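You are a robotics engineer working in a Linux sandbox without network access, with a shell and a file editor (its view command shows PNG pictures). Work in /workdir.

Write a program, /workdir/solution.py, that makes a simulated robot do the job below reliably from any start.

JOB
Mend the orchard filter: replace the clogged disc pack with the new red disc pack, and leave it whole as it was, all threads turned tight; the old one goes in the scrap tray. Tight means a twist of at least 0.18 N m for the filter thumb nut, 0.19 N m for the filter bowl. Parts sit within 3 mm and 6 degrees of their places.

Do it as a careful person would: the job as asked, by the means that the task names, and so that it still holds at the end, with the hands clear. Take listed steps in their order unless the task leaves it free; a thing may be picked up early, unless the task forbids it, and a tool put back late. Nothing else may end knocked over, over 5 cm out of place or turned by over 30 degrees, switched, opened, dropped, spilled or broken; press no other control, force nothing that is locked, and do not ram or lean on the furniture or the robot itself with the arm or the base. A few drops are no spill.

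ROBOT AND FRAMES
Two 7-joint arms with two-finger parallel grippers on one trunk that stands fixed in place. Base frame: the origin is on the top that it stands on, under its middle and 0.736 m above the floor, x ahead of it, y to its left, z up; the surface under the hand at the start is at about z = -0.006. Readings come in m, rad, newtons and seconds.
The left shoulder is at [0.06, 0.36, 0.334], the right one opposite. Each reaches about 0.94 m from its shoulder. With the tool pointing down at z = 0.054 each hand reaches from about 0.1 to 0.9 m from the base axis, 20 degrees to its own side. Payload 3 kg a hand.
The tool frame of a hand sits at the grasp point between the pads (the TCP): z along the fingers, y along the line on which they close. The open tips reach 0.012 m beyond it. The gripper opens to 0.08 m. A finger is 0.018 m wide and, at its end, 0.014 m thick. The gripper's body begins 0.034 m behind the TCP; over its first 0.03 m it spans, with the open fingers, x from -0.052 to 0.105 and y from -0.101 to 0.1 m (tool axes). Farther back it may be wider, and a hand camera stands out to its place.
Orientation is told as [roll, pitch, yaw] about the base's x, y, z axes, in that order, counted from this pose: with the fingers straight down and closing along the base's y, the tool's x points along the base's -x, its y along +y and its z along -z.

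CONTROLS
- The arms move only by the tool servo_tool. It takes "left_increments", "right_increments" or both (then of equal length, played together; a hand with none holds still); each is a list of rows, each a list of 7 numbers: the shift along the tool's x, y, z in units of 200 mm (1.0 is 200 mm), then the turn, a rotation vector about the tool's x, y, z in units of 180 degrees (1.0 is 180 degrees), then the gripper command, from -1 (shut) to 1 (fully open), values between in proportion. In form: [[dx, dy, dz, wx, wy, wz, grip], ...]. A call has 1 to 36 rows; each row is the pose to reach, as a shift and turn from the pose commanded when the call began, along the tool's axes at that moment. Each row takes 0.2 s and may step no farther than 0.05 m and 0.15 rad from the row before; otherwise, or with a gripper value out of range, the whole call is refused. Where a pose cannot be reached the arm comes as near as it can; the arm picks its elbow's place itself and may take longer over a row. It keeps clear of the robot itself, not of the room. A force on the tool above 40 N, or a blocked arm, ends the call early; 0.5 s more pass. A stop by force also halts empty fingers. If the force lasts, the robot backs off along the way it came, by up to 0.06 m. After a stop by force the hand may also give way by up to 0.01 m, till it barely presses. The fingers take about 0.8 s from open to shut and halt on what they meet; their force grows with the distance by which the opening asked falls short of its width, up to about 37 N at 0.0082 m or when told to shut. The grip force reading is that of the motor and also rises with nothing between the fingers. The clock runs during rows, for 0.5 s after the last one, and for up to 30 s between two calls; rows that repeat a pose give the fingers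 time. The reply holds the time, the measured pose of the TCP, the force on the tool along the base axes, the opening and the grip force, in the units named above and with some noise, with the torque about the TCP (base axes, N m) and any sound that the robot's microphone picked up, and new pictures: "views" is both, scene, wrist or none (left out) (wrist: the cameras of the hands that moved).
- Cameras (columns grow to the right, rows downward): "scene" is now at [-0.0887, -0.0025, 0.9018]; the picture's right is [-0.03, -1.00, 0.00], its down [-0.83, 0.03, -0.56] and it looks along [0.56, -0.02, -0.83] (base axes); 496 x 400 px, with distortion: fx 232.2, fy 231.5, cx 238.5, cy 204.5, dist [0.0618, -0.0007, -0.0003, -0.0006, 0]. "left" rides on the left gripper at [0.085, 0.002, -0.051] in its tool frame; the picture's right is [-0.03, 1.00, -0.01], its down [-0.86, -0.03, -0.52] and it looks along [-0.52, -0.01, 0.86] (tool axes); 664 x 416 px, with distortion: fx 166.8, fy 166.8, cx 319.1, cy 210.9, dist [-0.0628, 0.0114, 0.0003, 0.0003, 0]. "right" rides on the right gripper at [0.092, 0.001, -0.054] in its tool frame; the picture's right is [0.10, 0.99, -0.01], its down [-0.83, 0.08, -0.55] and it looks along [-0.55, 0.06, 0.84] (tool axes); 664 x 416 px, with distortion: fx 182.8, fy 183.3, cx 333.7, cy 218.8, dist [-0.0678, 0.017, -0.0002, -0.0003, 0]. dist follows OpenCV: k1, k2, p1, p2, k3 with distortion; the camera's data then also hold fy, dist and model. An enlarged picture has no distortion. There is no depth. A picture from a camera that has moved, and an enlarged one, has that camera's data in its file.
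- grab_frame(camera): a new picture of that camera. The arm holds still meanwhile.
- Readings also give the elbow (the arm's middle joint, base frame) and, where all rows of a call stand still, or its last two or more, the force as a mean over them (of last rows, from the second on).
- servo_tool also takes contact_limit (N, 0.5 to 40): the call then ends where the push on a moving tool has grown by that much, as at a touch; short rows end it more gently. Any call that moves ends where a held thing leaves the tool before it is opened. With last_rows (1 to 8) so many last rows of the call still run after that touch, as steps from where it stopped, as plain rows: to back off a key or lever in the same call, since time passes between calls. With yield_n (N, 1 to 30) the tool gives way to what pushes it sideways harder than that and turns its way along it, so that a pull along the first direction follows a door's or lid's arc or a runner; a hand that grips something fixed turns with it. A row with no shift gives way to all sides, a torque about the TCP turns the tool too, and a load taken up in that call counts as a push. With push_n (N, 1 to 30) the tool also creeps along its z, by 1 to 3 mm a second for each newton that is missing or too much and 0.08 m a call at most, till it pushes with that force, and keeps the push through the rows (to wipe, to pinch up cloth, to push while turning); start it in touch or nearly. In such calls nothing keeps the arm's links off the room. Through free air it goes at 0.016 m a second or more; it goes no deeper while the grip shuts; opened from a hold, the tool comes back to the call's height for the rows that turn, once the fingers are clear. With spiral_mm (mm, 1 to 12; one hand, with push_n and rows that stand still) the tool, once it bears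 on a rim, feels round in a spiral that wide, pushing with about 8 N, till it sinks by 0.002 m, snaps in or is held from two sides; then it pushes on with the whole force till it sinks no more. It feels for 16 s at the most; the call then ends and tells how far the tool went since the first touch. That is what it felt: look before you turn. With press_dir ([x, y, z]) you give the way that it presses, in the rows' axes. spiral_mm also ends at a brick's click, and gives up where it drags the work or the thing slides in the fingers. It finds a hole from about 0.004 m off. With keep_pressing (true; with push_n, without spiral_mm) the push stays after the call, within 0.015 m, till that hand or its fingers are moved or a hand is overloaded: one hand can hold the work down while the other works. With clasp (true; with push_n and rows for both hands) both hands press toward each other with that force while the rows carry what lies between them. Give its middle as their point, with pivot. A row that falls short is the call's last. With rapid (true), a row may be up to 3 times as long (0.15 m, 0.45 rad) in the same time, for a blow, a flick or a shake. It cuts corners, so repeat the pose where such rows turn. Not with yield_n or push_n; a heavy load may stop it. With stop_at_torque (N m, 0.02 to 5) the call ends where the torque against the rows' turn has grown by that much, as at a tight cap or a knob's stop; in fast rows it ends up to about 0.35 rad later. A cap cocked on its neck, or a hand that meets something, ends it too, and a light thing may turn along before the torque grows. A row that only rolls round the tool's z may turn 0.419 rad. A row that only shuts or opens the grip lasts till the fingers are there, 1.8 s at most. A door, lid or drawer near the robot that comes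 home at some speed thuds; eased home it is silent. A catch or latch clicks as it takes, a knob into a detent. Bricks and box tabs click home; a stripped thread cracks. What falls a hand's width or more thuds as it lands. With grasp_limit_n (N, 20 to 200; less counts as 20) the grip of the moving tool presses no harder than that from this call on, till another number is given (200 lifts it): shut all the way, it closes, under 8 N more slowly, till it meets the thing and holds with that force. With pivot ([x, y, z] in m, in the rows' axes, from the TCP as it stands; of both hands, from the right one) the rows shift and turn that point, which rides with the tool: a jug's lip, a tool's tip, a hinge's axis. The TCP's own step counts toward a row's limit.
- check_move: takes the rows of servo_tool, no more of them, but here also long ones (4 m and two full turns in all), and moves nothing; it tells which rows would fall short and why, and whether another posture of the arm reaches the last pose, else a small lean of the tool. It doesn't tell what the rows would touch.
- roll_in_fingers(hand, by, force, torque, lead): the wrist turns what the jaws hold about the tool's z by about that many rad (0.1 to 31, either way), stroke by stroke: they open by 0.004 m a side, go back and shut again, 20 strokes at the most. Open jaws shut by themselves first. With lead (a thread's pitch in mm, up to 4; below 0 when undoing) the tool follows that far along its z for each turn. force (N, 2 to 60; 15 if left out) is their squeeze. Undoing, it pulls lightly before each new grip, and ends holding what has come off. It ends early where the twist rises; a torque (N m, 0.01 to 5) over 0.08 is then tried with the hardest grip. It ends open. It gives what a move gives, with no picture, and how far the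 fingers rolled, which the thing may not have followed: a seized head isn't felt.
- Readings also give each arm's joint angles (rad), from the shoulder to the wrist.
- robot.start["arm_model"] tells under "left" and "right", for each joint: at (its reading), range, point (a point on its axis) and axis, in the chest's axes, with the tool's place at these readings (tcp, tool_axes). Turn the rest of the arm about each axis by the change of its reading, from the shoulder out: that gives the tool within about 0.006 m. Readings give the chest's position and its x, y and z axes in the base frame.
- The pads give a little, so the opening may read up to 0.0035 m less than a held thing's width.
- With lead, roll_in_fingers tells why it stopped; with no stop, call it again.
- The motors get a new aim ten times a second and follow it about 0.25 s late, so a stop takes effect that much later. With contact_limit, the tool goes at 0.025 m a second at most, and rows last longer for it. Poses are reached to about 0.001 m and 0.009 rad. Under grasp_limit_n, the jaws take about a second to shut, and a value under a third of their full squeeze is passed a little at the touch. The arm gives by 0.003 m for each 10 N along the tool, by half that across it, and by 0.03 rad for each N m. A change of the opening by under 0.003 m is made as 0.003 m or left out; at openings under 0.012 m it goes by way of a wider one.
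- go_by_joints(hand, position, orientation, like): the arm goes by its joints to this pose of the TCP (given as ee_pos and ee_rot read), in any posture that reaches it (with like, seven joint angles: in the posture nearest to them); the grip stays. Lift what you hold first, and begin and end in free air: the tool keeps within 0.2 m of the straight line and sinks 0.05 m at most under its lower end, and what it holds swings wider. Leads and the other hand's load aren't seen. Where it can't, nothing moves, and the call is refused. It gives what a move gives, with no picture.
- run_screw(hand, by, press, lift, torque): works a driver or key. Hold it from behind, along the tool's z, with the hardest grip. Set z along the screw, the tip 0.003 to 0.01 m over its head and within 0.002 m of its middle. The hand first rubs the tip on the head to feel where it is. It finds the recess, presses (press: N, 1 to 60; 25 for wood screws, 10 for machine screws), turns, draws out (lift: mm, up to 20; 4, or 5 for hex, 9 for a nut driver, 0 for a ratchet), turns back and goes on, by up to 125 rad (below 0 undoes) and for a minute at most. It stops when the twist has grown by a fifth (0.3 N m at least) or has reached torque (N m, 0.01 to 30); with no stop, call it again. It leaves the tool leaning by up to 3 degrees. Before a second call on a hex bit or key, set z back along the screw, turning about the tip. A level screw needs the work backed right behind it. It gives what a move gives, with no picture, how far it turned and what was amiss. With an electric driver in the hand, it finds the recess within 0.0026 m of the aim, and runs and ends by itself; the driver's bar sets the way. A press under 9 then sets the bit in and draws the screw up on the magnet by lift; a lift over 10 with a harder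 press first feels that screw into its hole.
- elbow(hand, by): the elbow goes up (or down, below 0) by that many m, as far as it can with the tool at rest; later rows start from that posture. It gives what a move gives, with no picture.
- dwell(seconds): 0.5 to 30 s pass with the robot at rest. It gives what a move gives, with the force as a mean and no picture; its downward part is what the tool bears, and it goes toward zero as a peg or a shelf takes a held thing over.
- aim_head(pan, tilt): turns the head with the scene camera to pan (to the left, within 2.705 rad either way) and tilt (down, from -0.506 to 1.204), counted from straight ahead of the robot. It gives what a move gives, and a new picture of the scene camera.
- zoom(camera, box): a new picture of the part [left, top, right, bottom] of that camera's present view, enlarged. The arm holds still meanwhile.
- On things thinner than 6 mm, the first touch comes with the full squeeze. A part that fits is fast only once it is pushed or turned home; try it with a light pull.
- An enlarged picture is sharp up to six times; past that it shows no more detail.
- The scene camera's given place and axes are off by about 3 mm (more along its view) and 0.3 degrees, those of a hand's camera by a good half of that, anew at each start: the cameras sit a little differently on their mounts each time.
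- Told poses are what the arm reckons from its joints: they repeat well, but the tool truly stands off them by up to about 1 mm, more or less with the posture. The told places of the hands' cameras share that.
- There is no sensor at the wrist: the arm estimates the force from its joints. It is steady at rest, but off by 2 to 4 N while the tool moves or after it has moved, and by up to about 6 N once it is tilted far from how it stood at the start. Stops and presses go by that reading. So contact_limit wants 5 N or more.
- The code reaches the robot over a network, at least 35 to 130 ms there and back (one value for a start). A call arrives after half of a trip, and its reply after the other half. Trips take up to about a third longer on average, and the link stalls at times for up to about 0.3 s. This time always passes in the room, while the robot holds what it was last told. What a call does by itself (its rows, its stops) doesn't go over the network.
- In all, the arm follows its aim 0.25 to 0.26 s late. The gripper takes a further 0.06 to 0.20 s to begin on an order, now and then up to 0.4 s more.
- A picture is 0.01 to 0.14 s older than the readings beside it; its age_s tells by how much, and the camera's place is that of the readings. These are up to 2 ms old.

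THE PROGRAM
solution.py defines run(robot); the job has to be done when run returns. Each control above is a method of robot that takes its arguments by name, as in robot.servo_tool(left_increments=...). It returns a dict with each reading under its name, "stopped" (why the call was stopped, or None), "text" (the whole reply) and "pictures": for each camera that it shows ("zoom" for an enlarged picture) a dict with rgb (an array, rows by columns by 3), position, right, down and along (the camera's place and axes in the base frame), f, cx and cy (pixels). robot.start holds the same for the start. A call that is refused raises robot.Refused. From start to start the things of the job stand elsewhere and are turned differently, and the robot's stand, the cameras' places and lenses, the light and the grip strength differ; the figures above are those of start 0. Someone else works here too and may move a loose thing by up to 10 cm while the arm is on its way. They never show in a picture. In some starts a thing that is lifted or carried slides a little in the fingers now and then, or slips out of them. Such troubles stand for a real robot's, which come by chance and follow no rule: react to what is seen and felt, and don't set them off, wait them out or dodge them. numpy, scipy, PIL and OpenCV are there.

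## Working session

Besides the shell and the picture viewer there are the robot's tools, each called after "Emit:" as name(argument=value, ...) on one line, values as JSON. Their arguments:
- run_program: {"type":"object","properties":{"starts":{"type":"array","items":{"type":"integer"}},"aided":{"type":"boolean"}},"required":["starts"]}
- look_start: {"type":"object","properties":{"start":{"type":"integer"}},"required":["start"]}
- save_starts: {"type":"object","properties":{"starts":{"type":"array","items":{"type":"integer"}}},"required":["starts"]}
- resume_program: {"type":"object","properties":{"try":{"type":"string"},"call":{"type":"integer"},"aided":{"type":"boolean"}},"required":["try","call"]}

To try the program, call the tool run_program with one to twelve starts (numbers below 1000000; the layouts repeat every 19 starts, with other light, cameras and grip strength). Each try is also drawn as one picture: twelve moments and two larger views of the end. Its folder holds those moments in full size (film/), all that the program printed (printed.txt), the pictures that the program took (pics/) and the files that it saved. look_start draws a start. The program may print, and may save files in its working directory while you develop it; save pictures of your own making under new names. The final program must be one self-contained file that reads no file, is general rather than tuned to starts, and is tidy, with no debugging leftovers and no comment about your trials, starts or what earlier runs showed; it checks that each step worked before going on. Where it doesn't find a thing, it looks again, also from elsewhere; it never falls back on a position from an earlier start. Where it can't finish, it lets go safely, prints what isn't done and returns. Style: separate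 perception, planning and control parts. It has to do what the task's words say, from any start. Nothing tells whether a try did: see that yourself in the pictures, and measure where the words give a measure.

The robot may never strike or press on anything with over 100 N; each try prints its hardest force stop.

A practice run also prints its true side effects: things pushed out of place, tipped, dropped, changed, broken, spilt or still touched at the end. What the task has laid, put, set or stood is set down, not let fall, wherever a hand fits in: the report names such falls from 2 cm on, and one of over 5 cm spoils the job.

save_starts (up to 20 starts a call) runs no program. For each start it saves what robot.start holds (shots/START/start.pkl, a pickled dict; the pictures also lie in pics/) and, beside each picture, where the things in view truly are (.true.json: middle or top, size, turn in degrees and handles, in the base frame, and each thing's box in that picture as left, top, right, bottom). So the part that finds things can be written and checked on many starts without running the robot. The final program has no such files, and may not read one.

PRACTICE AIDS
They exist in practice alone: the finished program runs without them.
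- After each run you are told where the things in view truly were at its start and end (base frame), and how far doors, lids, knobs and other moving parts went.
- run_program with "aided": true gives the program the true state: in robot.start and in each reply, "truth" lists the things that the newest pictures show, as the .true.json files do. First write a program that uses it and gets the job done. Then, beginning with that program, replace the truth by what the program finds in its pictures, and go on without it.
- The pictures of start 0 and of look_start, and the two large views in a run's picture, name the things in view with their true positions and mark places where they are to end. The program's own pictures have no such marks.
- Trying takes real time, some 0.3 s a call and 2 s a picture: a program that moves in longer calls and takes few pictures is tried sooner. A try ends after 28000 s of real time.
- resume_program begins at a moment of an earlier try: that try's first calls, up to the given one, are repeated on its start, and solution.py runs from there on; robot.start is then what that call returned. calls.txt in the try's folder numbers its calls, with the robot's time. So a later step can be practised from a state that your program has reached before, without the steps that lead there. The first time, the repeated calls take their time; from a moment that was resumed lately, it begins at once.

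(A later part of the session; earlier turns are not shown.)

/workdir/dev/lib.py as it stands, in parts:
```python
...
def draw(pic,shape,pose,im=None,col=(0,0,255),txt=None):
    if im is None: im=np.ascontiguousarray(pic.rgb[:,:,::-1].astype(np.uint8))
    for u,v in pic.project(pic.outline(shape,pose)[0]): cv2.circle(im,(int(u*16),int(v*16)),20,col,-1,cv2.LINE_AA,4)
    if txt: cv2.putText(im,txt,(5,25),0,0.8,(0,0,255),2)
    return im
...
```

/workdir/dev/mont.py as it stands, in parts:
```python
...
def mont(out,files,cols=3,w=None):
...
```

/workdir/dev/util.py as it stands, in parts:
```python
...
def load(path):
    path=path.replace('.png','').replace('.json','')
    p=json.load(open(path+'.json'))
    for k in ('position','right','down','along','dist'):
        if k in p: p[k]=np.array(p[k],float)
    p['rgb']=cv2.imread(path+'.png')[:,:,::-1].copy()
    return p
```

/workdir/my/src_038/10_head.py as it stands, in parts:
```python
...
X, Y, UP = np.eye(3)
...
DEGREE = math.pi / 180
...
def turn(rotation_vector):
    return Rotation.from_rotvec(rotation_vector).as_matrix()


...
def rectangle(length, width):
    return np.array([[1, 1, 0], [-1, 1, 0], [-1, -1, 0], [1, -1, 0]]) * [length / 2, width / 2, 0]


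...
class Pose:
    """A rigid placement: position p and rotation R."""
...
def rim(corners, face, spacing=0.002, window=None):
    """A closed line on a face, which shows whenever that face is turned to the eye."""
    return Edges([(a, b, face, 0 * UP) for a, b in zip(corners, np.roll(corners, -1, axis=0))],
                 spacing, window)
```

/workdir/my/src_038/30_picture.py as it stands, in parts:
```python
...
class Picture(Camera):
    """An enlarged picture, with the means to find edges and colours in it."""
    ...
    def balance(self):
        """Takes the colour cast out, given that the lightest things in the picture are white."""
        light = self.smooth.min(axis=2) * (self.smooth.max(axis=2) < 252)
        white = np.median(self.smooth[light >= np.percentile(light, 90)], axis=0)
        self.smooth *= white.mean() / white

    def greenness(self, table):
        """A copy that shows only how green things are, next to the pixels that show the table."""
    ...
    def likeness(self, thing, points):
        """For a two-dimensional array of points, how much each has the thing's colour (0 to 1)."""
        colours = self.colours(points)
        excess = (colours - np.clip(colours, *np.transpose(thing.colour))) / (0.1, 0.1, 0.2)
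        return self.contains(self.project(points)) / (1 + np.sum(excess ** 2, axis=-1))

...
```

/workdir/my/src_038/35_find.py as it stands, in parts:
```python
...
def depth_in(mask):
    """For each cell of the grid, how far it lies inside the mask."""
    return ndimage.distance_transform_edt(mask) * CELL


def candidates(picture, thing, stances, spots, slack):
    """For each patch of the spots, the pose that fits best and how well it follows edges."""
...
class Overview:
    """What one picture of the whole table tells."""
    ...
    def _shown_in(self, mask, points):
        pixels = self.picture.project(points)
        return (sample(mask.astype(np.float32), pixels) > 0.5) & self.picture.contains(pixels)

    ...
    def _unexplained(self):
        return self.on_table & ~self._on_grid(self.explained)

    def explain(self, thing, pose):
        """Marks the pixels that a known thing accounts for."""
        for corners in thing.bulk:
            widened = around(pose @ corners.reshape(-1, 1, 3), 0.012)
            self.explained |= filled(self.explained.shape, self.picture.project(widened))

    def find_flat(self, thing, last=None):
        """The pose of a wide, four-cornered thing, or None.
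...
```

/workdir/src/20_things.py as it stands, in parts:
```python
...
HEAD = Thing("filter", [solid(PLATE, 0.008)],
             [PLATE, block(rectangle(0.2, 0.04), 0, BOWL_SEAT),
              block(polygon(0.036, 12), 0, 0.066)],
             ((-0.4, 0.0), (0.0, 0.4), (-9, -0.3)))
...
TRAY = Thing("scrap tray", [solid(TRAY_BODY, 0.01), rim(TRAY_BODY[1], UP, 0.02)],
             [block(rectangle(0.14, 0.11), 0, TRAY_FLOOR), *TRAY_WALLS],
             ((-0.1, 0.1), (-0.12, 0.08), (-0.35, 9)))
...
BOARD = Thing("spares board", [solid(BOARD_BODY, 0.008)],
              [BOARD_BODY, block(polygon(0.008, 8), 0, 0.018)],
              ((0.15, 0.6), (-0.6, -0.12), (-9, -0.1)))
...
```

```bash
cd /workdir && cat src/70_control.py; cat dev/hooks.py dev/lib.py dev/build.sh dev/summ.sh dev/t30.py
```

```text
# ==================================================================================================
# Control
# ==================================================================================================

TOUCH = 6           # N, at which a careful move ends
HOVER = 0.05
ATTEMPTS = 6
STAY = (np.zeros(3), np.zeros(3))
ASIDE = tool_pose([0.40, -0.60, 0.42], 0, 0)
IDLE = tool_pose([-0.04, 0.85, 0.45], 100 * DEGREE, 0)


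class Trouble(Exception):
    """A step has not worked out."""


class NoRoom(Trouble):
    """The arm can take none of the poses that would serve."""


class Arm:
    """Moves one arm and keeps its latest readings."""

    def __init__(self, robot, side):
        self.robot, self.side = robot, side
        self.reply = robot.start
        self.linkage = Linkage(robot.start["arm_model"][side], robot.start["chest position"])
        self.aim = self.pose        # the pose last commanded
        self.opening = WIDE_OPEN    # the opening last commanded

    def reading(self, name):
        return self.reply[f"{self.side}_{name}"]

    @property
    def pose(self):
        turned = Rotation.from_euler("xyz", self.reading("ee_rot")).as_matrix()
        return Pose(self.reading("ee_pos"), turned @ FINGERS_DOWN)

    @property
    def on_aim(self):
        return self.aim.is_near(self.pose, 0.008, 0.04)

    @property
    def angles(self):
        return np.array(self.reading("joint angles"))

    @property
    def wrist(self):
        return self.angles[6]

    def _rows(self, steps):
        grip = 2 * self.opening / WIDE_OPEN - 1
        rows = [[*shift / 0.2, *rotation / math.pi, grip] for shift, rotation in steps]
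        return {f"{self.side}_increments": np.array(rows).tolist()}

    def _play(self, steps, **options):
        """Plays steps from the aim, and tells whether they all ran."""
        self.reply = self.robot.servo_tool(**self._rows(steps), **options)
        stopped = self.reply["stopped"] or ""
        shift, rotation = steps[-1]
        self.aim = self.aim @ Pose(shift, turn(rotation))
        if not stopped and not self.on_aim:
            self.reply = self.robot.dwell(seconds=0.5)
        if not stopped and self.on_aim:
            return True
        self.aim = self.aim.at_height(self.pose.p[2]) if "row's line" in stopped else self.pose
        if "left the tool" in stopped:
            raise Trouble("a part slipped out of the fingers")
        return False

    def follow(self, path, **options):
        """Moves through the poses, and tells whether it got to the end."""
        return all(self._play(self.aim.steps_along(path[k:k + 22]), **options)
                   for k in range(0, len(path), 22))

    def can_follow(self, path):
        stride = math.ceil(len(path) / 36)
        rows = self._rows(self.aim.steps_along(path[::-stride][::-1]))
        return f"{self.side} hand would fall short" not in self.robot.check_move(**rows)

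    def travel(self, path):
        if not self.follow(path):
            raise Trouble("the arm was held up")

    def move(self, tool, step=0.02):
        self.travel(glide(self.aim, tool, step))

    def rise(self, height):
        self.move(self.aim.shifted(height * UP))

    def feel_to(self, z, limit=TOUCH):
        """Moves straight up or down to that height, and tells whether a touch ended it sooner."""
        goal = self.aim.at_height(z)
        near = goal.shifted(np.clip(self.aim.p[2] - z, 0, 0.01) * UP)
        path = glide(self.aim, near, 0.005) + glide(near, goal, 0.002)
        return not self.follow(path, contact_limit=limit)

    def wiggle_down(self):
        """Feels round for a hole while pressing down, and presses into it."""
        self._play([STAY, STAY], push_n=2 * TOUCH, spiral_mm=3,
                   press_dir=(-UP @ self.aim.R).tolist())
        self.aim = self.pose

    def centre(self, place, point=(0, 0, 0)):
        """Works off the arm's slack until a point in the tool's frame is right over the place."""
        for gain in (1.0, 0.6, 0.5, 0.5):
            error = (place - self.pose @ point) * LEVEL
            if np.linalg.norm(error) < 0.00035:
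                break
            self.move(self.aim.shifted(gain * error))

    def keep_elbow_up(self):
        if abs(self.angles[2]) > 0.7:
            self.reply = self.robot.elbow(hand=self.side, by=0.1)
            self.aim = self.pose

    def untangle(self):
        """Goes up and then aside by the joints, back into the kind of posture it started in."""
        self.move(self.aim.at_height(ASIDE.p[2]))
        self.reply = self.robot.go_by_joints(
            hand=self.side, position=ASIDE.p.tolist(), orientation=[0, 0, 0],
            like=self.robot.start[f"{self.side}_joint angles"])
        self.aim = self.pose

    def roll(self, angle, pitch=0.0, **options):
        """Turns about the tool's z, following a thread, and tells whether it got to the end."""
        angles = np.linspace(0, angle, math.ceil(abs(angle) / 0.4 + 0.01) + 1)[1:]
        return self._play([(a * pitch / (2 * math.pi) * UP, a * UP) for a in angles], **options)

    def mean_twist(self, angle):
        """Turns in small steps and gives the mean of the torque readings, as each is rough."""
        twists = []
        for _ in range(10):
            self.roll(angle / 10)
            twists.append(self.reading("torque")[2])
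        return np.mean(twists)

    def open_to(self, opening):
        self.opening = opening
        self.rest()

    def rest(self):
        self._play([STAY])

    def holds(self, width):
        return self.opening == 0 and abs(self.reading("grip_width") - width + 0.001) < 0.004


class Eyes:
    """Takes enlarged pictures and makes up for the cameras' being off their told places."""

    def __init__(self, robot, arm):
        self.robot, self.arm = robot, arm
        self.scene_camera = Camera(robot.start["pictures"]["scene"])
        self.hand_camera = Camera(robot.start["pictures"][arm.side])
        self.hand_camera.pose = arm.pose.inverse() @ self.hand_camera.pose
        self.mount = self.hand_camera.pose      # where the hand camera truly sits on the tool
        self.scene_error = np.zeros(3)

    def from_head(self, points):
        reply = self.robot.zoom(camera="scene", box=self.scene_camera.box_round(points))
        picture = Picture(reply["pictures"]["zoom"])
        picture.pose = picture.pose.shifted(-self.scene_error)
        picture.balance()
        return picture

    def from_hand(self, points):
        self.arm.rest()
        box = self.hand_camera.box_round(self.arm.pose.inverse() @ points)
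        picture = Picture(self.robot.zoom(camera=self.arm.side, box=box)["pictures"]["zoom"])
        picture.pose = self.arm.pose @ self.mount
        return picture

    def calibrate(self):
        """Finds out where the hand camera sits by a look at the open fingers."""
        picture = self.from_hand(self.arm.pose @ block(rectangle(0.02, 0.115), -0.01, 0.012))
        pads = find_pads(picture, self.arm.pose)
        if pads is not None:
            self.mount = pads.inverse() @ self.mount
        return pads is not None




# ---------------- dev hooks ----------------
import pickle, time, traceback, os
np.set_printoptions(precision=1,suppress=True,linewidth=220)
_LOG=open('dev.log','w'); _N=[0]; _TR={}; _CL=[0.0]; _SUP=[]
def log(*a): print(f'[{_N[0]} {_CL[0]:.0f}]',*a,file=_LOG,flush=True)
class _Proxy:
    def __init__(s,r): s.r=r; s.start=r.start; s.Refused=r.Refused
    def __getattr__(s,n):
        f=getattr(s.r,n)
        def g(**k):
            r=f(**k); _N[0]+=1; _CL[0]=r.get('clock',_CL[0])
            if r.get('pictures'):
                _TR.clear(); t=r.get('truth') or []
                for o in (t['things'] if isinstance(t,dict) else t): _TR[o['name']]=o
            ex=[l for l in r['text'].split('\n') if not l.startswith(('left_','right_','chest','head pan','clock','left joints','right joints','stops so far','truth')) and 'times; it has' not in l]
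            if n=='check_move':
                if 'fall short' in r['text']: log('   check:',r['text'][28:150])
            elif n in('elbow','go_by_joints'): log(n,'    elbow',np.array(r['right_joint angles']),r['stopped'])
            elif n not in('zoom','grab_frame') and (ex or r['stopped']):
                log('   ',n,'|'.join(ex)[:200].replace('the force on the tool changed by as much as was asked; the commanded pose now lies on the row\'s line, as far along as the tool got','TOUCH'),'z %.1f'%(1000*r['right_ee_pos'][2]),'F',np.array(r['right_wrist_force']),'Tz',r['right_torque'][2],'w',r['right_grip_width'])
            return r
        return g
_NAME={'collar':'filter collar','thumb nut':'filter thumb nut','bowl':'filter bowl'}
def _true(part):
    o=_TR.get(_NAME.get(part.name,part.name))
    if o is None: return None,None
    return np.array(o['centre']),o['tilt']
def _err(part,pose):
    c,t=_true(part)
    if c is None or pose is None: return ''
    return f'ERR {1000*(pose@((part.top-part.foot)/2*UP)-c)} lean {pose.lean/DEGREE:.1f}/{t}'
_search=search
def search(*a,**k):
    f=_search(*a,**k); _SUP.append(round(f.support,2)); return f
def _enc(x):
    if isinstance(x,Picture): return ('pic',dict(rgb=x.rgb.astype(np.uint8),position=x.pose.p,right=x.pose.R[:,0],down=x.pose.R[:,1],along=x.pose.R[:,2],f=x.focal[0],cx=x.centre[0],cy=x.centre[1]))
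    if isinstance(x,Thing): return ('thing',x.name)
    if isinstance(x,Pose): return ('pose',(x.p,x.R))
    if isinstance(x,(tuple,list)): return ('list',[_enc(y) for y in x])
    return ('raw',x)
def _wrap_find(name):
    f=globals()[name]
    def g(*a):
        _SUP.clear(); t=time.process_time(); r=f(*a); t=time.process_time()-t
        pickle.dump((name,[_enc(x) for x in a],_enc(r),dict(_TR)),open(f'f{_N[0]:03d}_{name}.pkl','wb'))
        part=next((x for x in a if isinstance(x,Thing)),None); info=''
        if r is None: info='NONE'
        elif name=='find_held': info=f'hold {1000*r.p} tilt {tilt_in(r)/DEGREE:.1f} (was {1000*a[3].p} {tilt_in(a[3])/DEGREE:.1f}) '+_err(part,a[2]@r)
        elif name=='find_pads': info=1000*r.p
        elif name=='read_packs': info=[p.name for p in r]
        elif name=='find_spindle': info=f'off {1000*(r.p-a[1].p)}'+(f" ERR {1000*(r.p-_TR['filter head']['centre'])[:2]}" if 'filter head' in _TR else '')
        elif isinstance(part,Part): info=f'off {1000*(r.p-getattr(a[2],"p",a[2]))} lean {r.lean/DEGREE:.1f} '+_err(part,r)
        else: info=1000*r.p
        log('  ',name,part.name if part else '',_SUP,info,f'{t:.1f}s'); return r
    globals()[name]=g
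for _n in [n for n in list(globals()) if n.startswith('find_') or n=='read_packs']: _wrap_find(_n)
def _dump(j):
    b=j.bench
    pickle.dump(dict(places={t.name:(p.p,p.R) for t,p in b.places.items()},stack=[t.name for t in b.stack],clutter=b.clutter.astype(np.float16),on_table=b.on_table,load=j.load and j.load.name,hold=j.hold and (j.hold.p,j.hold.R),aim=(j.arm.aim.p,j.arm.aim.R),opening=j.arm.opening,mount=(j.eyes.mount.p,j.eyes.mount.R),scene_error=j.eyes.scene_error,scene=j.overview and _enc(j.overview.picture),explained=j.overview and j.overview.explained),open(f'b{_N[0]:03d}.pkl','wb'))
_cl=Bench.clears
def _cl2(s,L,q,path):
    r=_cl(s,L,q,path)
    Q=np.array([q,*L.follow(q,path)]); P=L.skins(Q); g=np.min(P[...,2]-s.relief((),MARGINS[0],0.015)[cells_of(P)],axis=1)
    if r and g.min()<0.015: log('   NEAR gap %.3f'%g.min())
    if not r:
        log('   UNCLEAR yaw %.0f tilt %.0f gap %.3f at %d/%d bend %.2f'%(yaw_of(path[-1])/DEGREE,tilt_of(path[-1])/DEGREE,g.min(),g.argmin(),len(g),Q[:,5].min()))
    return r
Bench.clears=_cl2
_fo=Arm.follow
def _fo2(s,path,**o):
    q=s.angles; r=_fo(s,path,**o)
    if r and len(path)>6 and not o and s.side=='right':
        p=list(s.linkage.follow(q,path))[-1]; A,B=s.linkage.skins([p,s.angles]); e=np.linalg.norm(A-B,axis=1).reshape(len(FOREARM),-1).max(axis=1)
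        log('   PRED wrist %.0f mid %.0f elbow %.0f q6 %.2f'%(1000*e[:2].max(),1000*e[4],1000*e[6],p[5]-s.angles[5]))
    return r
Arm.follow=_fo2
_oa=Arm.on_aim.fget
def _oa2(s):
    r=_oa(s)
    if not r:
        d,a=s.aim.step_to(s.pose); log('   OFFAIM mm',1000*(s.pose.p-s.aim.p),'mrad',1000*a,'F',np.array(s.reading('wrist_force')),'q',s.angles)
    return r
Arm.on_aim=property(_oa2)
_mt=Arm.mean_twist
def _mt2(s,a):
    r=_mt(s,a); log('    mean twist %.3f gf %.0f'%(r,s.reading('gripper_force'))); return r
Arm.mean_twist=_mt2
_ov=Overview.__init__
def _ov2(s,p,t):
    pickle.dump(('overview',[_enc(p),_enc(t)],_enc(None),dict(_TR)),open(f'f{_N[0]:03d}_overview.pkl','wb')); _ov(s,p,t)
Overview.__init__=_ov2
def _wrap(cls,name):
    f=getattr(cls,name)
    def g(s,*a,**k):
        if name in ('park','put_on','pick_up','discard'): _dump(s)
        if name!='approach': log(name,*[x.name for x in a if isinstance(x,Thing)])
        try: r=f(s,*a,**k)
        except Trouble as e:
            if not hasattr(e,'seen'): e.seen=1; log('TROUBLE',e); _dump(s)
            raise
        if name=='approach': log('   at',np.round(1000*r.p),'yaw %.0f tilt %.0f'%(yaw_of(r)/DEGREE,tilt_of(r)/DEGREE),'gaps',np.round(1000*s.bench.gaps([r],np.zeros((0,3)),[SPINDLE,*s.bench.stack],MARGINS)[:,0]) if HEAD in s.bench.places else '','q',np.array(s.arm.reading('joint angles')))
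        return r
    setattr(cls,name,g)
for _n in ('get_ready','survey','approach','remove','install','take_off','pick_up','park','discard','put_on','screw_on','unscrew','finish'): _wrap(Job,_n)
_run=run
def run(robot):
    try: _run(_Proxy(robot))
    except Exception: log(traceback.format_exc()); print('CRASH',traceback.format_exc()[-300:])
def _restore(robot,f):
    d=pickle.load(open(f,'rb')); T={t.name:t for t in list(globals().values()) if isinstance(t,Thing)}
    r=_Proxy(robot); st=dict(r.dwell(seconds=0.5)); st['pictures']={c:r.grab_frame(camera=c)['pictures'][c] for c in ('scene','right')}; st['arm_model']=pickle.load(open('/workdir/shots/0/start.pkl','rb'))['arm_model']; r.start=st
    j=Job(r); b=j.bench; b.places={T[k]:Pose(*v) for k,v in d['places'].items()}; b.stack=[T[k] for k in d['stack']]
    b.clutter=d['clutter'].astype(float); b.on_table=d['on_table']; j.load=T.get(d['load']); j.hold=d['hold'] and Pose(*d['hold'])
    j.arm.aim=Pose(*d['aim']); j.arm.opening=d['opening']; j.eyes.mount=Pose(*d['mount']); j.eyes.scene_error=d['scene_error']
    j.overview=Overview(Picture(d['scene'][1]),b.table)
    if 'explained' in d: j.overview.explained=d['explained']
    return j
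import glob,pickle,json,sys,time
for _f in sorted(glob.glob('/workdir/src/*.py')): exec(compile(open(_f).read(),_f,'exec'))
sys.path.insert(0,'/workdir/dev')
from mont import mont
from util import load, truth
np.set_printoptions(precision=4,suppress=True,linewidth=200)
def tool_of(r): return Pose(r['right_ee_pos'],Rotation.from_euler('xyz',r['right_ee_rot']).as_matrix()@FINGERS_DOWN)
def draw(pic,shape,pose,im=None,col=(0,0,255),txt=None):
    if im is None: im=np.ascontiguousarray(pic.rgb[:,:,::-1].astype(np.uint8))
    for u,v in pic.project(pic.outline(shape,pose)[0]): cv2.circle(im,(int(u*16),int(v*16)),20,col,-1,cv2.LINE_AA,4)
    if txt: cv2.putText(im,txt,(5,25),0,0.8,(0,0,255),2)
    return im
S7=[1,2,3,4,6,8,9,12,15,16]
def log7(s): return pickle.load(open(f'/workdir/runs/007_start{s}/log.pkl','rb'))
def log13(s): return pickle.load(open(f'/workdir/runs/0{13 if s<10 else 14}_start{s}/log.pkl','rb'))
_THINGS={t.name:t for t in list(globals().values()) if isinstance(t,Thing)}
def dec(x):
    k,v=x
    return Picture(v) if k=='pic' else _THINGS[v] if k=='thing' else Pose(*v) if k=='pose' else [dec(y) for y in v] if k=='list' else v
def case(f):
    n,a,r,t=pickle.load(open(f,'rb')); return n,[dec(x) for x in a],dec(r),t
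def show_case(f):
    n,a,r,t=case(f); pic=a[0]; im=np.ascontiguousarray(pic.rgb[:,:,::-1].astype(np.uint8))
    if isinstance(r,Pose) and isinstance(a[1],Thing): draw(pic,a[1].shape,a[2]@r if n=='find_held' else r,im)
    cv2.putText(im,f.replace('runs/',''),(5,20),0,0.6,(0,0,255),2); return im
def bench_of(f):
    d=pickle.load(open(f,'rb')); b=Bench(); b.places={_THINGS[k]:Pose(*v) for k,v in d['places'].items()}; b.stack=[_THINGS[k] for k in d['stack']]
    b.clutter=d['clutter'].astype(float); b.on_table=d['on_table']
    return b,_THINGS.get(d['load']),d['hold'] and Pose(*d['hold']),Pose(*d['aim']),d
cd /workdir; if [ "$1" = final ]; then cat src/*.py > solution.py; else cat src/*.py dev/hooks.py $1 > solution.py; fi; python3 -m py_compile solution.py && rm -rf __pycache__; wc -l solution.py
cd /workdir/runs; for d in $1_start*; do echo "== $d $(grep -h 'mean twist' $d/dev.log | awk '{if($7<3) b=$5; else printf "%.2f(gf %s) ", $5-b, $7}')"; grep -h -E "TROUBLE|NONE|heard|Traceback|Error|slid|force on the tool rose" $d/dev.log | cut -c1-170 | head -${2:-8}; done
exec(open('/workdir/dev/lib.py').read())
ims=[]
for f in sys.argv[1:]:
    b,load_,hold,aim,d=bench_of(f)
    r=b.relief()-b.table
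    im=cv2.applyColorMap(np.clip(np.sqrt(np.maximum(r,0)/0.28)*255,0,255).astype(np.uint8),cv2.COLORMAP_JET); im[~b.on_table]//=2
    im=cv2.resize(im[::-1,::-1],None,fx=2.5,fy=2.5,interpolation=0)
    sc=d['scene'][1]['rgb'][:,:,::-1]; ims.append(np.hstack([im,cv2.resize(sc,(im.shape[1],im.shape[0]))]))
cv2.imwrite('/workdir/my/t30.png',np.vstack(ims))
```

```bash
cd /workdir && cat src/80_job.py
```

```text
class Job:
    """The steps of the repair. Each checks its outcome and raises Trouble where that is wrong."""

    def __init__(self, robot):
        self.troubles = (Trouble, robot.Refused)
        self.arm, self.idle_arm = Arm(robot, "right"), Arm(robot, "left")
        self.eyes = Eyes(robot, self.arm)
        self.bench = Bench()
        self.overview = None    # the latest from the head
        self.load = None        # the part in the fingers
        self.hold = None        # its pose in the tool's frame
        self.missed = []        # tool poses that the arm was held up on its way to

    def steps(self):
        """The whole job, as a series of what is to be done and the call that does it."""
        yield "find the filter and the tray", self.get_ready
        taken_off = []
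        while (part := self.bench.stack[-1]) is not CLOGGED:
            yield f"take the {part.name} off", partial(self.remove, part)
            taken_off.append(part)
        yield "put the clogged pack in the tray", self.discard
        for part in (RED, *reversed(taken_off)):
            yield f"fit the {part.name}", partial(self.install, part)
        yield "leave the clogged pack in the tray", self.check_tray

    def shortcomings(self):
        """What is not yet where it belongs, in words."""
        places = self.bench.places
        if not (CLOGGED in places and TRAY in places and self.bench.in_tray(places[CLOGGED])):
            yield "the clogged pack is not in the tray"
        for part in (RED, YELLOW, BLUE, COLLAR, NUT, BOWL):
            if part not in self.bench.stack:
                yield f"the {part.name} is not on the filter"

    def persist(self, step):
        """Does the step, trying anew after a trouble."""
        for left in reversed(range(ATTEMPTS)):
            try:
                return step()
            except self.troubles as trouble:
                with suppress(*self.troubles):
                    self.recover(trouble)
                if not left:
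                    raise
                print(f"Trying again, since {trouble}.")

    def recover(self, trouble):
        """Notes where a part was lost, and frees the hand unless it carries one."""
        if self.load and not self.holds(self.load):
            self.bench.places[self.load] = resting(self.load, self.bench.under(self.arm.pose))
            self.load = None
        if not self.load:
            self.let_go()
            if isinstance(trouble, NoRoom):
                self.arm.untangle()

    # ---- getting about ----

    def holds(self, part):
        return self.arm.holds(span(part, self.hold))

    def burden(self):
        """Points over the fingers and what they hold, in the tool's frame."""
        points = fingers(self.arm.reading("grip_width"))
        return np.vstack([points, corners_of(self.load, self.hold)]) if self.load else points

    def approach(self, tools, lift=0.0, ahead=0.0):
        """Returns the first tool pose that is in reach, having gone so far over and ahead of it."""
        self.arm.keep_elbow_up()
        choices = list(itertools.islice(distinct(tools), 40))
        choices.sort(key=lambda tool: sum(tool.is_near(other, 0.05, 0.5) for other in self.missed))
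        for tool in choices:
            over = tool.shifted(lift * UP)
            end = over.shifted(ahead * heading(yaw_of(tool)))
            for path in self.bench.routes(self.arm.aim, end, self.burden(), bool(self.load)):
                whole = path + glide(end, over) + glide(over, tool)
                if (self.bench.clears(self.arm.linkage, self.arm.angles, whole)
                        and self.arm.can_follow(whole)):
                    if self.arm.follow(path):
                        return tool
                    self.missed.append(tool)
                    self.arm.rise(HOVER)
                    raise Trouble("the arm was held up")
        raise NoRoom("the arm has no room to get there")

    def grasp(self, part, pose, tool):
        """Comes down on the part from over it and shuts the fingers."""
        self.arm.move(tool.at_height(self.arm.aim.p[2]))
        if self.arm.feel_to(tool.p[2], 1.5 * TOUCH) and self.arm.pose.p[2] > tool.p[2] + 0.002:
            raise Trouble(f"something is in the way of the fingers at the {part.name}")
        self.arm.centre(tool.p)
        self.hold = self.arm.pose.inverse() @ pose
        self.shut_on(part)

    def shut_on(self, part):
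        self.arm.open_to(0)
        if not self.holds(part):
            raise Trouble(f"the fingers missed the {part.name}")

    def let_go(self):
        """Opens the fingers and lifts them clear."""
        if self.arm.opening == 0:
            self.arm.open_to(min(WIDE_OPEN, self.arm.reading("grip_width") + PLAY))
        self.load = None
        if self.arm.aim.p[2] < TALLEST:
            self.arm.rise(HOVER)

    # ---- looking ----

    def look_from_head(self):
        self.approach([ASIDE])
        return Overview(self.eyes.from_head(TABLE_AREA), self.bench.table)

    def look_from_above(self, place):
        self.approach(self.bench.views(place, 0.26, self.burden()))
        return Overview(self.eyes.from_hand(place + polygon(0.17, 8)), self.bench.table)

    def overviews(self, place):
        """Looks for something from over the place, then from the head, then from all round."""
        yield self.look_from_above(place)
        yield self.look_from_head()
        for spot in sorted(LOOKOUTS, key=lambda spot: apart(spot, place)):
            yield self.look_from_above(spot)

    def survey(self):
        """Notes where the filter, the tray and everything that could be in the way stands."""
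        self.overview = self.look_from_head()
        places = self.bench.places
        for thing in (HEAD, BOARD, TRAY):
            pose = self.overview.find_flat(thing, places.get(thing))
            for spot in [] if thing is BOARD else LOOKOUTS:
                pose = pose or self.look_from_above(spot).find_flat(thing, places.get(thing))
            if pose is None and thing is not BOARD:
                raise Trouble(f"the {thing.name} is not to be seen")
            if pose and (thing not in places or apart(pose.p, places[thing].p) > 0.008):
                places[thing] = pose
            if thing in places:
                self.overview.explain(thing, places[thing])
        self.note_clutter()

    def note_clutter(self):
        for thing, pose in self.bench.everything().items():
            self.overview.explain(thing, pose)
        self.bench.clutter, self.bench.on_table = self.overview.clutter(), self.overview.on_table

    def look_at(self, part, pose):
        """A picture from the hand of the part, if it is at or near that pose."""
        return self.eyes.from_hand(around(corners_of(part, pose)[:, None], 0.012))

    def see_seated(self, part, reach=0.009):
        """Goes over the part's seat and returns the part's pose there, or None."""
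        self.arm.open_to(part.width + PLAY)
        seat = self.bench.seat(part)
        grips = self.bench.grips(part, seat, self.bench.tilt_for(part))
        self.approach(grips, self.bench.lift_for(part))
        guess = seat.p + part.thread / 2 * UP
        return find_upright(self.eyes.from_hand(around(guess, 0.024 + reach)), part, guess, reach)

    def see_filter(self):
        """Checks from beside it that the filter stands where it is thought to."""
        head = self.bench.places[HEAD]
        picture = self.eyes.from_hand(around(head.p + SPINDLE_TIP * UP, 0.03))
        if self.bench.stack:
            top = self.bench.stack[-1]
            pose = find_upright(picture, top, self.bench.seat(top).p, 0.009)
        else:
            pose = find_spindle(picture, head)
        if pose is None:
            self.survey()
            raise Trouble("the filter is not where it stood")
        if apart(pose.p, head.p) > 0.0025:
            self.bench.shift_filter((pose.p - head.p) * LEVEL)

    def see_load(self):
        """Measures how the part sits in the fingers; if it sits badly, it is put down."""
        part, hold = self.load, None
        if not is_makeshift(self.hold):
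            picture = self.look_at(part, self.arm.pose @ self.hold)
            hold = find_held(picture, part, self.arm.pose, self.hold)
        if not self.holds(part):
            raise Trouble(f"the {part.name} is no longer in the fingers")
        if hold is None:
            self.park(part)
            raise Trouble(f"the {part.name} did not sit well in the fingers")
        self.hold = hold

    def see_loose(self, part):
        """The pose of a loose part under the hand, or None if it is no longer there."""
        last = self.bench.places[part]
        return find_loose(self.look_at(part, last), part, spot_under(part, last))

    def see_near(self, part, spot):
        """Goes to look at the spot and returns the pose of the loose part there, or None."""
        views = self.bench.views(spot, part.foot + 0.1, self.burden())
        self.approach(views, ahead=0.04 + 0.4 * part.foot)
        pose = find_loose(self.eyes.from_hand(spot + polygon(part.foot + 0.05, 8)), part, spot)
        return pose if pose and not self.bench.on_spindle(pose) else None

    def guesses(self, part):
        """Spots to look for a loose part: where it was last, then wherever it seems to show."""
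        last = self.bench.places.get(part)
        if last:
            yield spot_under(part, last)
        for overview in self.overviews(self.bench.under(last or self.bench.places[HEAD])):
            for pose in overview.sightings(part, 3):
                yield self.bench.under(pose)

    def is_on_filter(self, part):
        """Tells whether the part is on the filter; one that is lost may have fallen onto it."""
        head = self.bench.places[HEAD]
        loose = part is not self.load and part not in self.bench.stack
        near = apart(self.bench.places.get(part, head).p, head.p) < 0.06
        if loose and near and self.see_seated(part):
            self.bench.places.pop(part, None)
            self.bench.stack.append(part)
        return part in self.bench.stack

    # ---- the steps ----

    def get_ready(self):
        """Parks the idle arm, surveys the table and trues both cameras up."""
        self.idle_arm.rest()
        self.idle_arm.travel(sweep(self.idle_arm.aim, IDLE))
        self.arm.open_to(WIDE_OPEN)
        self.bench = Bench()
        self.survey()
        for spot in LOOKOUTS:
            self.approach(self.bench.views(spot, 0.26, self.burden()))
            if self.eyes.calibrate():
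                break
        bowl = self.see_seated(BOWL, reach=0.024)
        if bowl is None:
            raise Trouble("the bowl is not to be seen on the filter")
        error = self.bench.seat(BOWL).p - bowl.p
        self.eyes.scene_error += error * LEVEL
        self.bench.places = {HEAD: self.bench.places[HEAD].shifted(-error)}
        self.survey()
        for pose in self.overview.sightings(RED, 1):
            self.bench.places[RED] = resting(RED, self.bench.under(pose))
            self.note_clutter()

    def remove(self, part):
        self.take(part)
        self.park(part)

    def discard(self):
        self.take(CLOGGED)
        way_out = self.arm.aim
        try:
            tool = self.approach(self.bench.scrappings(CLOGGED, self.hold), HOVER)
        except NoRoom:
            self.park(CLOGGED)
            raise
        self.set_down(CLOGGED, tool)
        pose = self.see_loose(CLOGGED)
        self.approach([way_out])
        self.survey()
        if pose is None or not self.bench.in_tray(pose):
            raise Trouble("the clogged pack does not lie in the tray")

    def check_tray(self):
        self.survey()
        if not any(map(self.bench.in_tray, self.overview.sightings(CLOGGED, 3))):
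            self.discard()

    def install(self, part):
        if not self.is_on_filter(part):
            self.fetch(part)
            self.put_on(part)
        if part.pitch:
            self.screw_on(part)
        offset = self.see_fitted(part).p - self.bench.seat(part).p
        if np.any(np.abs(offset) > (0.005, 0.005, 0.002)):
            self.take_off(part)
            raise Trouble(f"the {part.name} was not down on its seat")

    # ---- handling the parts ----

    def see_fitted(self, part):
        """The pose of a part that has been put on; it counts as lost if it is not there."""
        pose = self.see_seated(part)
        if pose is None:
            self.survey()
            self.bench.places[part] = resting(self.bench.stack.pop(), self.bench.places[HEAD].p)
            raise Trouble(f"the {part.name} is not to be seen on the filter")
        return pose

    def take(self, part):
        if self.is_on_filter(part):
            self.take_off(part)
        elif self.load is not part:
            self.pick_up(part)
        self.see_load()

    def fetch(self, part):
        """Gets hold of a loose part in the way that its seat calls for."""
        tilt = self.bench.tilt_for(part)
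        for _ in range(3):
            if self.load is not part:
                self.pick_up(part, tilt)
            self.see_load()
            if abs(tilt_in(self.hold) - tilt) < 6 * DEGREE:
                return
            self.park(part)
        raise Trouble(f"the hand gets no good hold of the {part.name}")

    def grasp_seated(self, part, pose):
        if part.pitch or apart(pose.p, self.bench.places[HEAD].p) > 0.003:
            self.bench.shift_filter((pose.p - self.bench.places[HEAD].p) * LEVEL)
        self.grasp(part, pose, Pose(pose @ (part.grip * UP), self.arm.aim.R))

    def take_off(self, part):
        """Takes the topmost part off the filter and lifts it clear of the spindle."""
        pose = self.see_seated(part)
        if pose is None:
            self.survey()
            raise Trouble(f"the {part.name} is not to be seen on the filter")
        if part is COLLAR and CLOGGED in self.bench.stack:
            self.bench.shift_filter((pose.p - self.bench.seat(part).p) * UP)
            packs = around(self.bench.seat(self.bench.stack[1]).p, 0.05)
            self.bench.stack[:3] = read_packs(self.eyes.from_hand(packs), self.bench.places[HEAD])
        hover = self.arm.aim.p[2]
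        self.grasp_seated(part, pose)
        if part.pitch:
            self.unscrew(part)
        self.load = self.bench.stack.pop()
        if self.arm.feel_to(hover, 2 * TOUCH):
            self.bench.stack.append(part)
            self.load = None
            raise Trouble(f"the {part.name} did not come up freely")

    def reach_for(self, part, pose, tilt):
        """Goes over a loose part, with that tilt if there is room, and looks at it once more.

        Returns the tool pose for taking it, or None if it is not there.
        """
        for _ in range(2):
            planned = self.bench.places[part] = pose
            self.note_clutter()
            grips = self.bench.grips(part, pose, tilt) + self.bench.grips(part, pose, *TILTS)
            tool = self.approach(grips + self.bench.makeshift_grips(part, pose), HOVER)
            pose = self.see_loose(part)
            if pose is None:
                return None
            if apart(pose.p, planned.p) < 0.006 and abs(pose.axis @ planned.axis) > math.cos(0.07):
                break
        upended = part is not BOWL and pose.axis @ tool.axis > 0
        self.bench.places[part] = pose @ Pose(R=turn(math.pi * X * upended))
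        return tool.shifted(pose.p - planned.p)

    def seek(self, part, tilt):
        """Finds a loose part and goes over it. Returns the tool pose for taking it."""
        for spot in self.guesses(part):
            with suppress(NoRoom):
                pose = self.see_near(part, spot)
                if pose and (tool := self.reach_for(part, pose, tilt)):
                    return tool
            self.bench.places.pop(part, None)
        raise NoRoom(f"the {part.name} is not to be found within reach")

    def pick_up(self, part, tilt=0.0):
        self.arm.open_to(part.width + PLAY)
        tool = self.seek(part, tilt)
        pose = self.bench.places[part]
        if is_makeshift(tool.inverse() @ pose):
            self.arm.open_to(part.waist + PLAY)
        self.grasp(part, pose, tool)
        self.load = part
        del self.bench.places[part]
        self.arm.rise(HOVER)

    def set_down(self, part, tool):
        """Lowers the part from over that tool pose until it stands, and lets go of it."""
        if not self.arm.feel_to(tool.p[2] - 0.008) or self.arm.pose.p[2] > tool.p[2] + 0.01:
            self.missed.append(tool)
            self.arm.rise(HOVER)
            self.survey()
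            raise Trouble(f"the {part.name} found no footing")
        self.bench.places[part] = self.arm.pose @ self.hold
        self.let_go()

    def park(self, part):
        choose = self.bench.layings if is_makeshift(self.hold) else self.bench.parkings
        self.set_down(part, self.approach(choose(part, self.hold), 0.04))

    def put_on(self, part):
        """Slips the held part over the spindle, down to its seat or into its thread."""
        fittings = self.bench.fittings(part, self.hold)
        self.approach(fittings, self.bench.lift_for(part) + 0.01, ahead=0.06)
        self.see_filter()
        foot = self.bench.seat(part).p - part.foot * UP
        over_tip = (SPINDLE_TIP + 0.008 - self.bench.seat_height(part)) * UP
        tool = setting(part, self.hold, yaw_of(self.arm.aim), tilt_in(self.hold)).shifted(foot)
        self.arm.move(tool.at_height(self.arm.aim.p[2]))
        self.see_load()
        tool = setting(part, self.hold, yaw_of(self.arm.aim), tilt_in(self.hold)).shifted(foot)
        self.arm.move(tool.shifted(over_tip), 0.008)
        self.arm.centre(foot, self.hold @ (-part.foot * UP))
        depth = tool.p[2] + part.thread
        self.arm.feel_to(depth - 0.005)
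        if self.arm.pose.p[2] > depth + 0.0015:
            self.arm.wiggle_down()
        if self.arm.pose.p[2] > depth + 0.0025:
            raise Trouble(f"the {part.name} caught on its way down")
        if part.pitch:
            self.arm.travel(helix(self.arm.aim, self.arm.aim @ self.hold.p, FIRST_TURN, part.pitch))
            if self.follows_pull():
                raise Trouble(f"the {part.name} has not taken its thread")
        self.bench.stack.append(part)
        self.let_go()

    # ---- the threads ----

    def regrip(self, part, wrist):
        """Lets go, turns the wrist to that angle and grips anew."""
        self.arm.open_to(part.width + 0.01)
        self.arm.roll(wrist - self.arm.wrist)
        self.shut_on(part)

    def follows_pull(self):
        """Tells whether what is in the fingers comes up under a light pull."""
        before = self.arm.aim
        if not self.arm.feel_to(before.p[2] + 0.007):
            return True
        self.arm.move(before)
        return False

    def unscrew(self, part):
        """Turns the part back, stroke by stroke, until it follows a light pull."""
        seated = self.bench.seat(part).p[2] + part.grip
        while self.arm.aim.p[2] < seated + 2 * part.thread:
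            if not self.arm.roll(WRIST_RANGE[0] - self.arm.wrist, part.pitch):
                raise Trouble(f"the {part.name} does not turn")
            if self.arm.aim.p[2] > seated + 0.5 * part.thread and self.follows_pull():
                return
            self.regrip(part, WRIST_RANGE[1])
        raise Trouble(f"the {part.name} does not come off")

    def screw_on(self, part):
        """Turns the part on, stroke by stroke, until it is tight."""
        self.grasp_seated(part, self.see_fitted(part))
        seated = self.bench.seat(part).p[2] + part.grip
        for _ in range(round(2.5 * part.thread / part.pitch)):
            pitch = part.pitch if self.arm.aim.p[2] > seated - 0.001 else 0.0
            free = self.arm.roll(WRIST_RANGE[1] - self.arm.wrist, pitch, stop_at_torque=0.25)
            home = (not free or not pitch) and self.arm.aim.p[2] < seated + 0.003
            if home and self.tighten(part):
                return self.let_go()
            self.regrip(part, WRIST_RANGE[0])
        raise Trouble(f"the {part.name} does not get tight")

    def tighten(self, part):
        """Turns on slowly, and tells whether that took on average the twist that is asked for."""
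        self.arm.open_to(part.width + 0.01)
        self.arm.roll(WRIST_RANGE[0] + 1 - self.arm.wrist)
        unloaded = self.arm.mean_twist(1.0)
        self.shut_on(part)
        return self.arm.mean_twist(1.0) - unloaded >= part.twist

    def finish(self):
        """Puts down whatever is in the fingers and takes the hand away."""
        if self.load:
            self.park(self.load)
        self.approach([ASIDE])


def run(robot):
    job = Job(robot)
    for what, step in job.steps():
        try:
            job.persist(step)
        except job.troubles as trouble:
            print(f"Could not {what}, since {trouble}.")
            for shortcoming in job.shortcomings():
                print(f"Not done: {shortcoming}.")
            break
    else:
        print("The filter is mended, and the clogged pack is in the tray.")
    try:
        job.persist(job.finish)
    except job.troubles as trouble:
        print(f"The hand is not clear, since {trouble}.")
```

```bash
cd /workdir && cat dev/mont.py dev/util.py; cat runs/045_start2008/pics/009_zoom.json; head -40 runs/045_start2008/calls.txt | cut -c1-120; python3 -c "
import cv2,numpy as np
fs=['009','015','019','024','029','033']
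ims=[cv2.resize(cv2.imread(f'runs/045_start2008/pics/{f}_zoom.png'),(664,416)) for f in fs]
cv2.imwrite('my/a.png',np.vstack([np.hstack(ims[:2]),np.hstack(ims[2:4]),np.hstack(ims[4:])]))"
```

```text
import sys,cv2,numpy as np
def mont(out,files,cols=3,w=None):
    ims=[cv2.imread(f) if isinstance(f,str) else f for f in files]
    if w: ims=[cv2.resize(i,(w,int(i.shape[0]*w/i.shape[1])),interpolation=cv2.INTER_AREA) for i in ims]
    H=max(i.shape[0] for i in ims);W=max(i.shape[1] for i in ims)
    rows=(len(ims)+cols-1)//cols
    M=np.zeros((rows*H,cols*W,3),np.uint8)
    for k,i in enumerate(ims):
        M[k//cols*H:k//cols*H+i.shape[0],k%cols*W:k%cols*W+i.shape[1]]=i
        if isinstance(files[k],str): cv2.putText(M,files[k].replace('runs/','').replace('pics/','').replace('.png',''),(k%cols*W+3,k//cols*H+12),0,0.42,(0,255,255),1)
    cv2.imwrite(out,M)
if __name__=='__main__':
    mont(sys.argv[1],sys.argv[4:],int(sys.argv[2]),int(sys.argv[3]))
import json,sys,os,glob
sys.path.insert(0,'/workdir/dev')
from base import *
from mont import mont
def load(path):
    path=path.replace('.png','').replace('.json','')
    p=json.load(open(path+'.json'))
    for k in ('position','right','down','along','dist'):
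        if k in p: p[k]=np.array(p[k],float)
    p['rgb']=cv2.imread(path+'.png')[:,:,::-1].copy()
    return p
{"position": [-0.0933, 0.0023, 0.8967], "right": [0.0348, -0.9994, 0.0], "down": [-0.8645, -0.0301, -0.5017], "along": [0.5014, 0.0174, -0.8651], "f": 402.1, "cx": 199.5, "cy": 177.5, "age_s": 0.135}1 1.3 s servo_tool
2 6.3 s servo_tool
3 10.6 s servo_tool
4 11.4 s servo_tool
5 11.6 s check_move
6 15.6 s servo_tool
7 15.7 s zoom
8 18.1 s check_move
9 22.6 s servo_tool
10 23.4 s servo_tool
11 23.5 s zoom
12 23.9 s check_move
13 26.5 s servo_tool
14 27.4 s servo_tool
15 27.5 s zoom
16 27.7 s check_move
17 30.6 s servo_tool
18 31.4 s servo_tool
19 31.5 s zoom
20 31.9 s check_move
21 34.8 s servo_tool
22 35.6 s servo_tool
23 35.7 s zoom
24 36.1 s check_move
25 39.7 s servo_tool
26 40.6 s servo_tool
27 40.7 s zoom
28 42.3 s servo_tool
29 43.1 s servo_tool
30 48.1 s servo_tool
31 52.4 s servo_tool
32 53.2 s servo_tool
33 53.3 s check_move
34 57.0 s servo_tool
35 57.1 s zoom
36 59.3 s check_move
37 63.7 s servo_tool
38 64.6 s servo_tool
39 64.7 s zoom
40 65.0 s check_move
```

View /workdir/my/a.png

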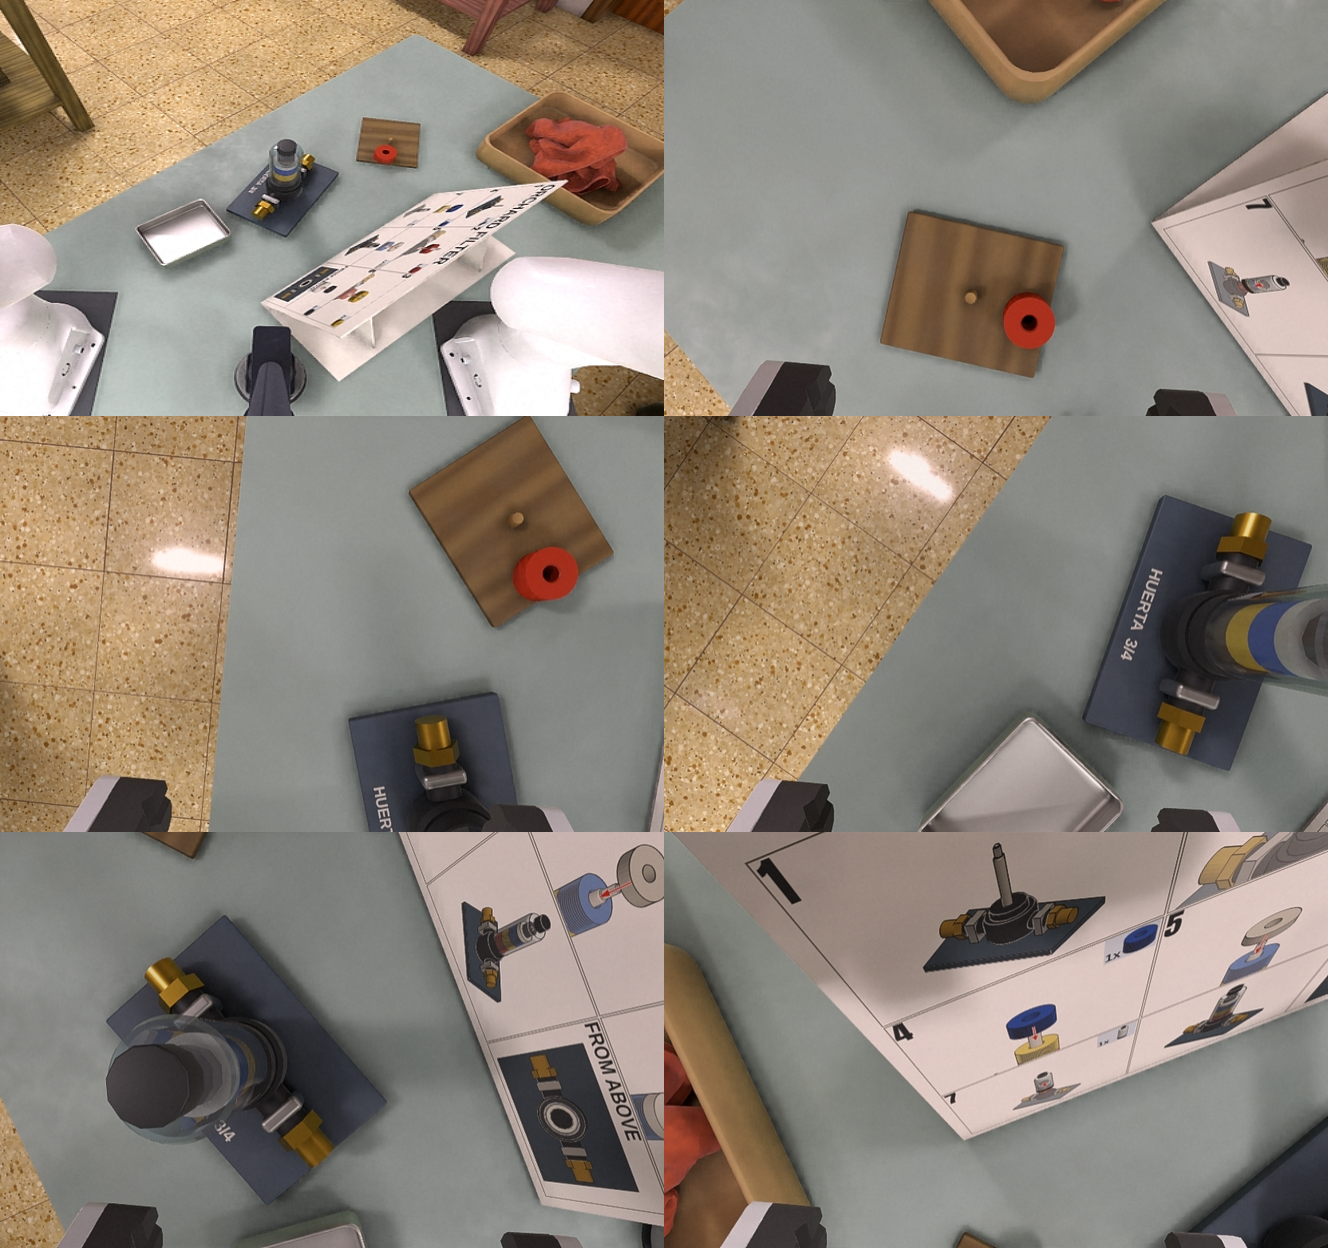

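```bash
cd /workdir && cat > dev/t40.py <<'E'
exec(open('/workdir/dev/lib.py').read())
p=Picture(load(sys.argv[1])); p.balance()
o=Overview(p,0.0)
for t in (HEAD,BOARD):
    q=o.find_flat(t); print(t.name,q and q.p); o.explain(t,q)
thing=TRAY; self=o
length, width, height = thing.bulk[0][1, 0] * [2, 2, 1]
face = rim(rectangle(0.75 * length, 0.75 * width) + height * UP, UP).points[None]
border = rim(rectangle(length + 0.06, width + 0.06) + 0.01 * UP, UP).points[None]
alike = ndimage.uniform_filter(self.picture.likeness(thing, self.ground + height * UP), 19)
spots = self.ground[(depth_in(self._unexplained()) > 0.32 * width) & (alike > 0.35)]
stances = [Pose(R=turn(angle * UP)) for angle in np.arange(0, 180, 5) * DEGREE]
picture = self.picture.greenness(self.bare_pixels)
im=np.ascontiguousarray(picture.rgb.astype(np.uint8))
for pose, edges in candidates(picture, thing, stances, spots, (0.01, 0.01, 0, 0, 0, 0.1)):
    inside, outside = (self._shown_in(self.bare_pixels, pose @ line).mean() for line in (face, border))
    colour = np.median(self.picture.likeness(thing, pose @ face))
    s=edges*colour*max(0,outside-inside)
    if s>0.05: print(pose.p,edges,colour,inside,outside,s); draw(picture,thing.shape,pose,im)
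a=np.clip(p.smooth,0,255).astype(np.uint8)[:,:,::-1].copy(); b=a.copy(); b[o.bare_pixels]//=2
g=cv2.resize((np.dstack([o.on_table,o._unexplained(),alike>0.35])*255).astype(np.uint8)[::-1,::-1],(496,400),interpolation=0)
mont('my/a.png',[a,b,im,g],2,700)
E
python3 dev/t40.py runs/045_start2008/pics/009_zoom
```

```text
filter [ 0.4138 -0.011   0.    ]
spares board [ 0.5699 -0.2227  0.    ]
[ 0.083  -0.1178 -0.    ] 0.3645531590499166 1.0 0.0 0.3945945945945946 0.1438507060034806
[0.0797 0.3177 0.    ] 0.23187966258106948 1.0 0.05851063829787234 0.6918918918918919 0.14686823136855606
[ 0.0798  0.3351 -0.    ] 0.24620096649690557 1.0 0.13829787234042554 0.5783783783783784 0.10834824592299126
[ 0.1148 -0.1547  0.    ] 0.34397540599317045 1.0 0.0 0.25405405405405407 0.08738834638745412
[ 0.0905 -0.1263 -0.    ] 0.26570996381431 1.0 0.0 0.46216216216216216 0.12280109138445137
[ 0.1404 -0.068   0.    ] 0.36747459083904727 1.0 0.0 0.40540540540540543 0.14897618547528943
[0.0947 0.3266 0.    ] 0.42843059347124446 1.0 0.0 0.5837837837837838 0.25011083294537517
[ 0.0948  0.3274 -0.    ] 0.43946524589470026 1.0 0.0 0.5756756756756757 0.2529894523664085
[ 0.1855 -0.1474  0.    ] 0.30430164157842843 1.0 0.0 0.28378378378378377 0.0863558712587432
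[ 0.1595 -0.0888 -0.    ] 0.23591702732272626 1.0 0.0 0.45135135135135135 0.10648146908890618
[ 0.2574 -0.3218 -0.    ] 0.35941492546880666 1.0 0.0 0.14324324324324325 0.05148375959418042
[ 0.2471 -0.1903  0.    ] 0.22008264804607047 1.0 0.0 0.33513513513513515 0.07375742799381822
[ 0.2104 -0.1465  0.    ] 0.19679224612034277 1.0 0.0 0.33513513513513515 0.06595199599708786
[ 0.2808 -0.2296  0.    ] 0.3014128607160514 1.0 0.0 0.3324324324324324 0.10019941045425491
[ 0.3587 -0.3439  0.    ] 0.1961083506027335 1.0 0.0 0.5135135135135135 0.10070428814734962
[ 0.3293 -0.2864  0.    ] 0.28229425410527825 1.0 0.0 0.42162162162162165 0.11902136119033355
```

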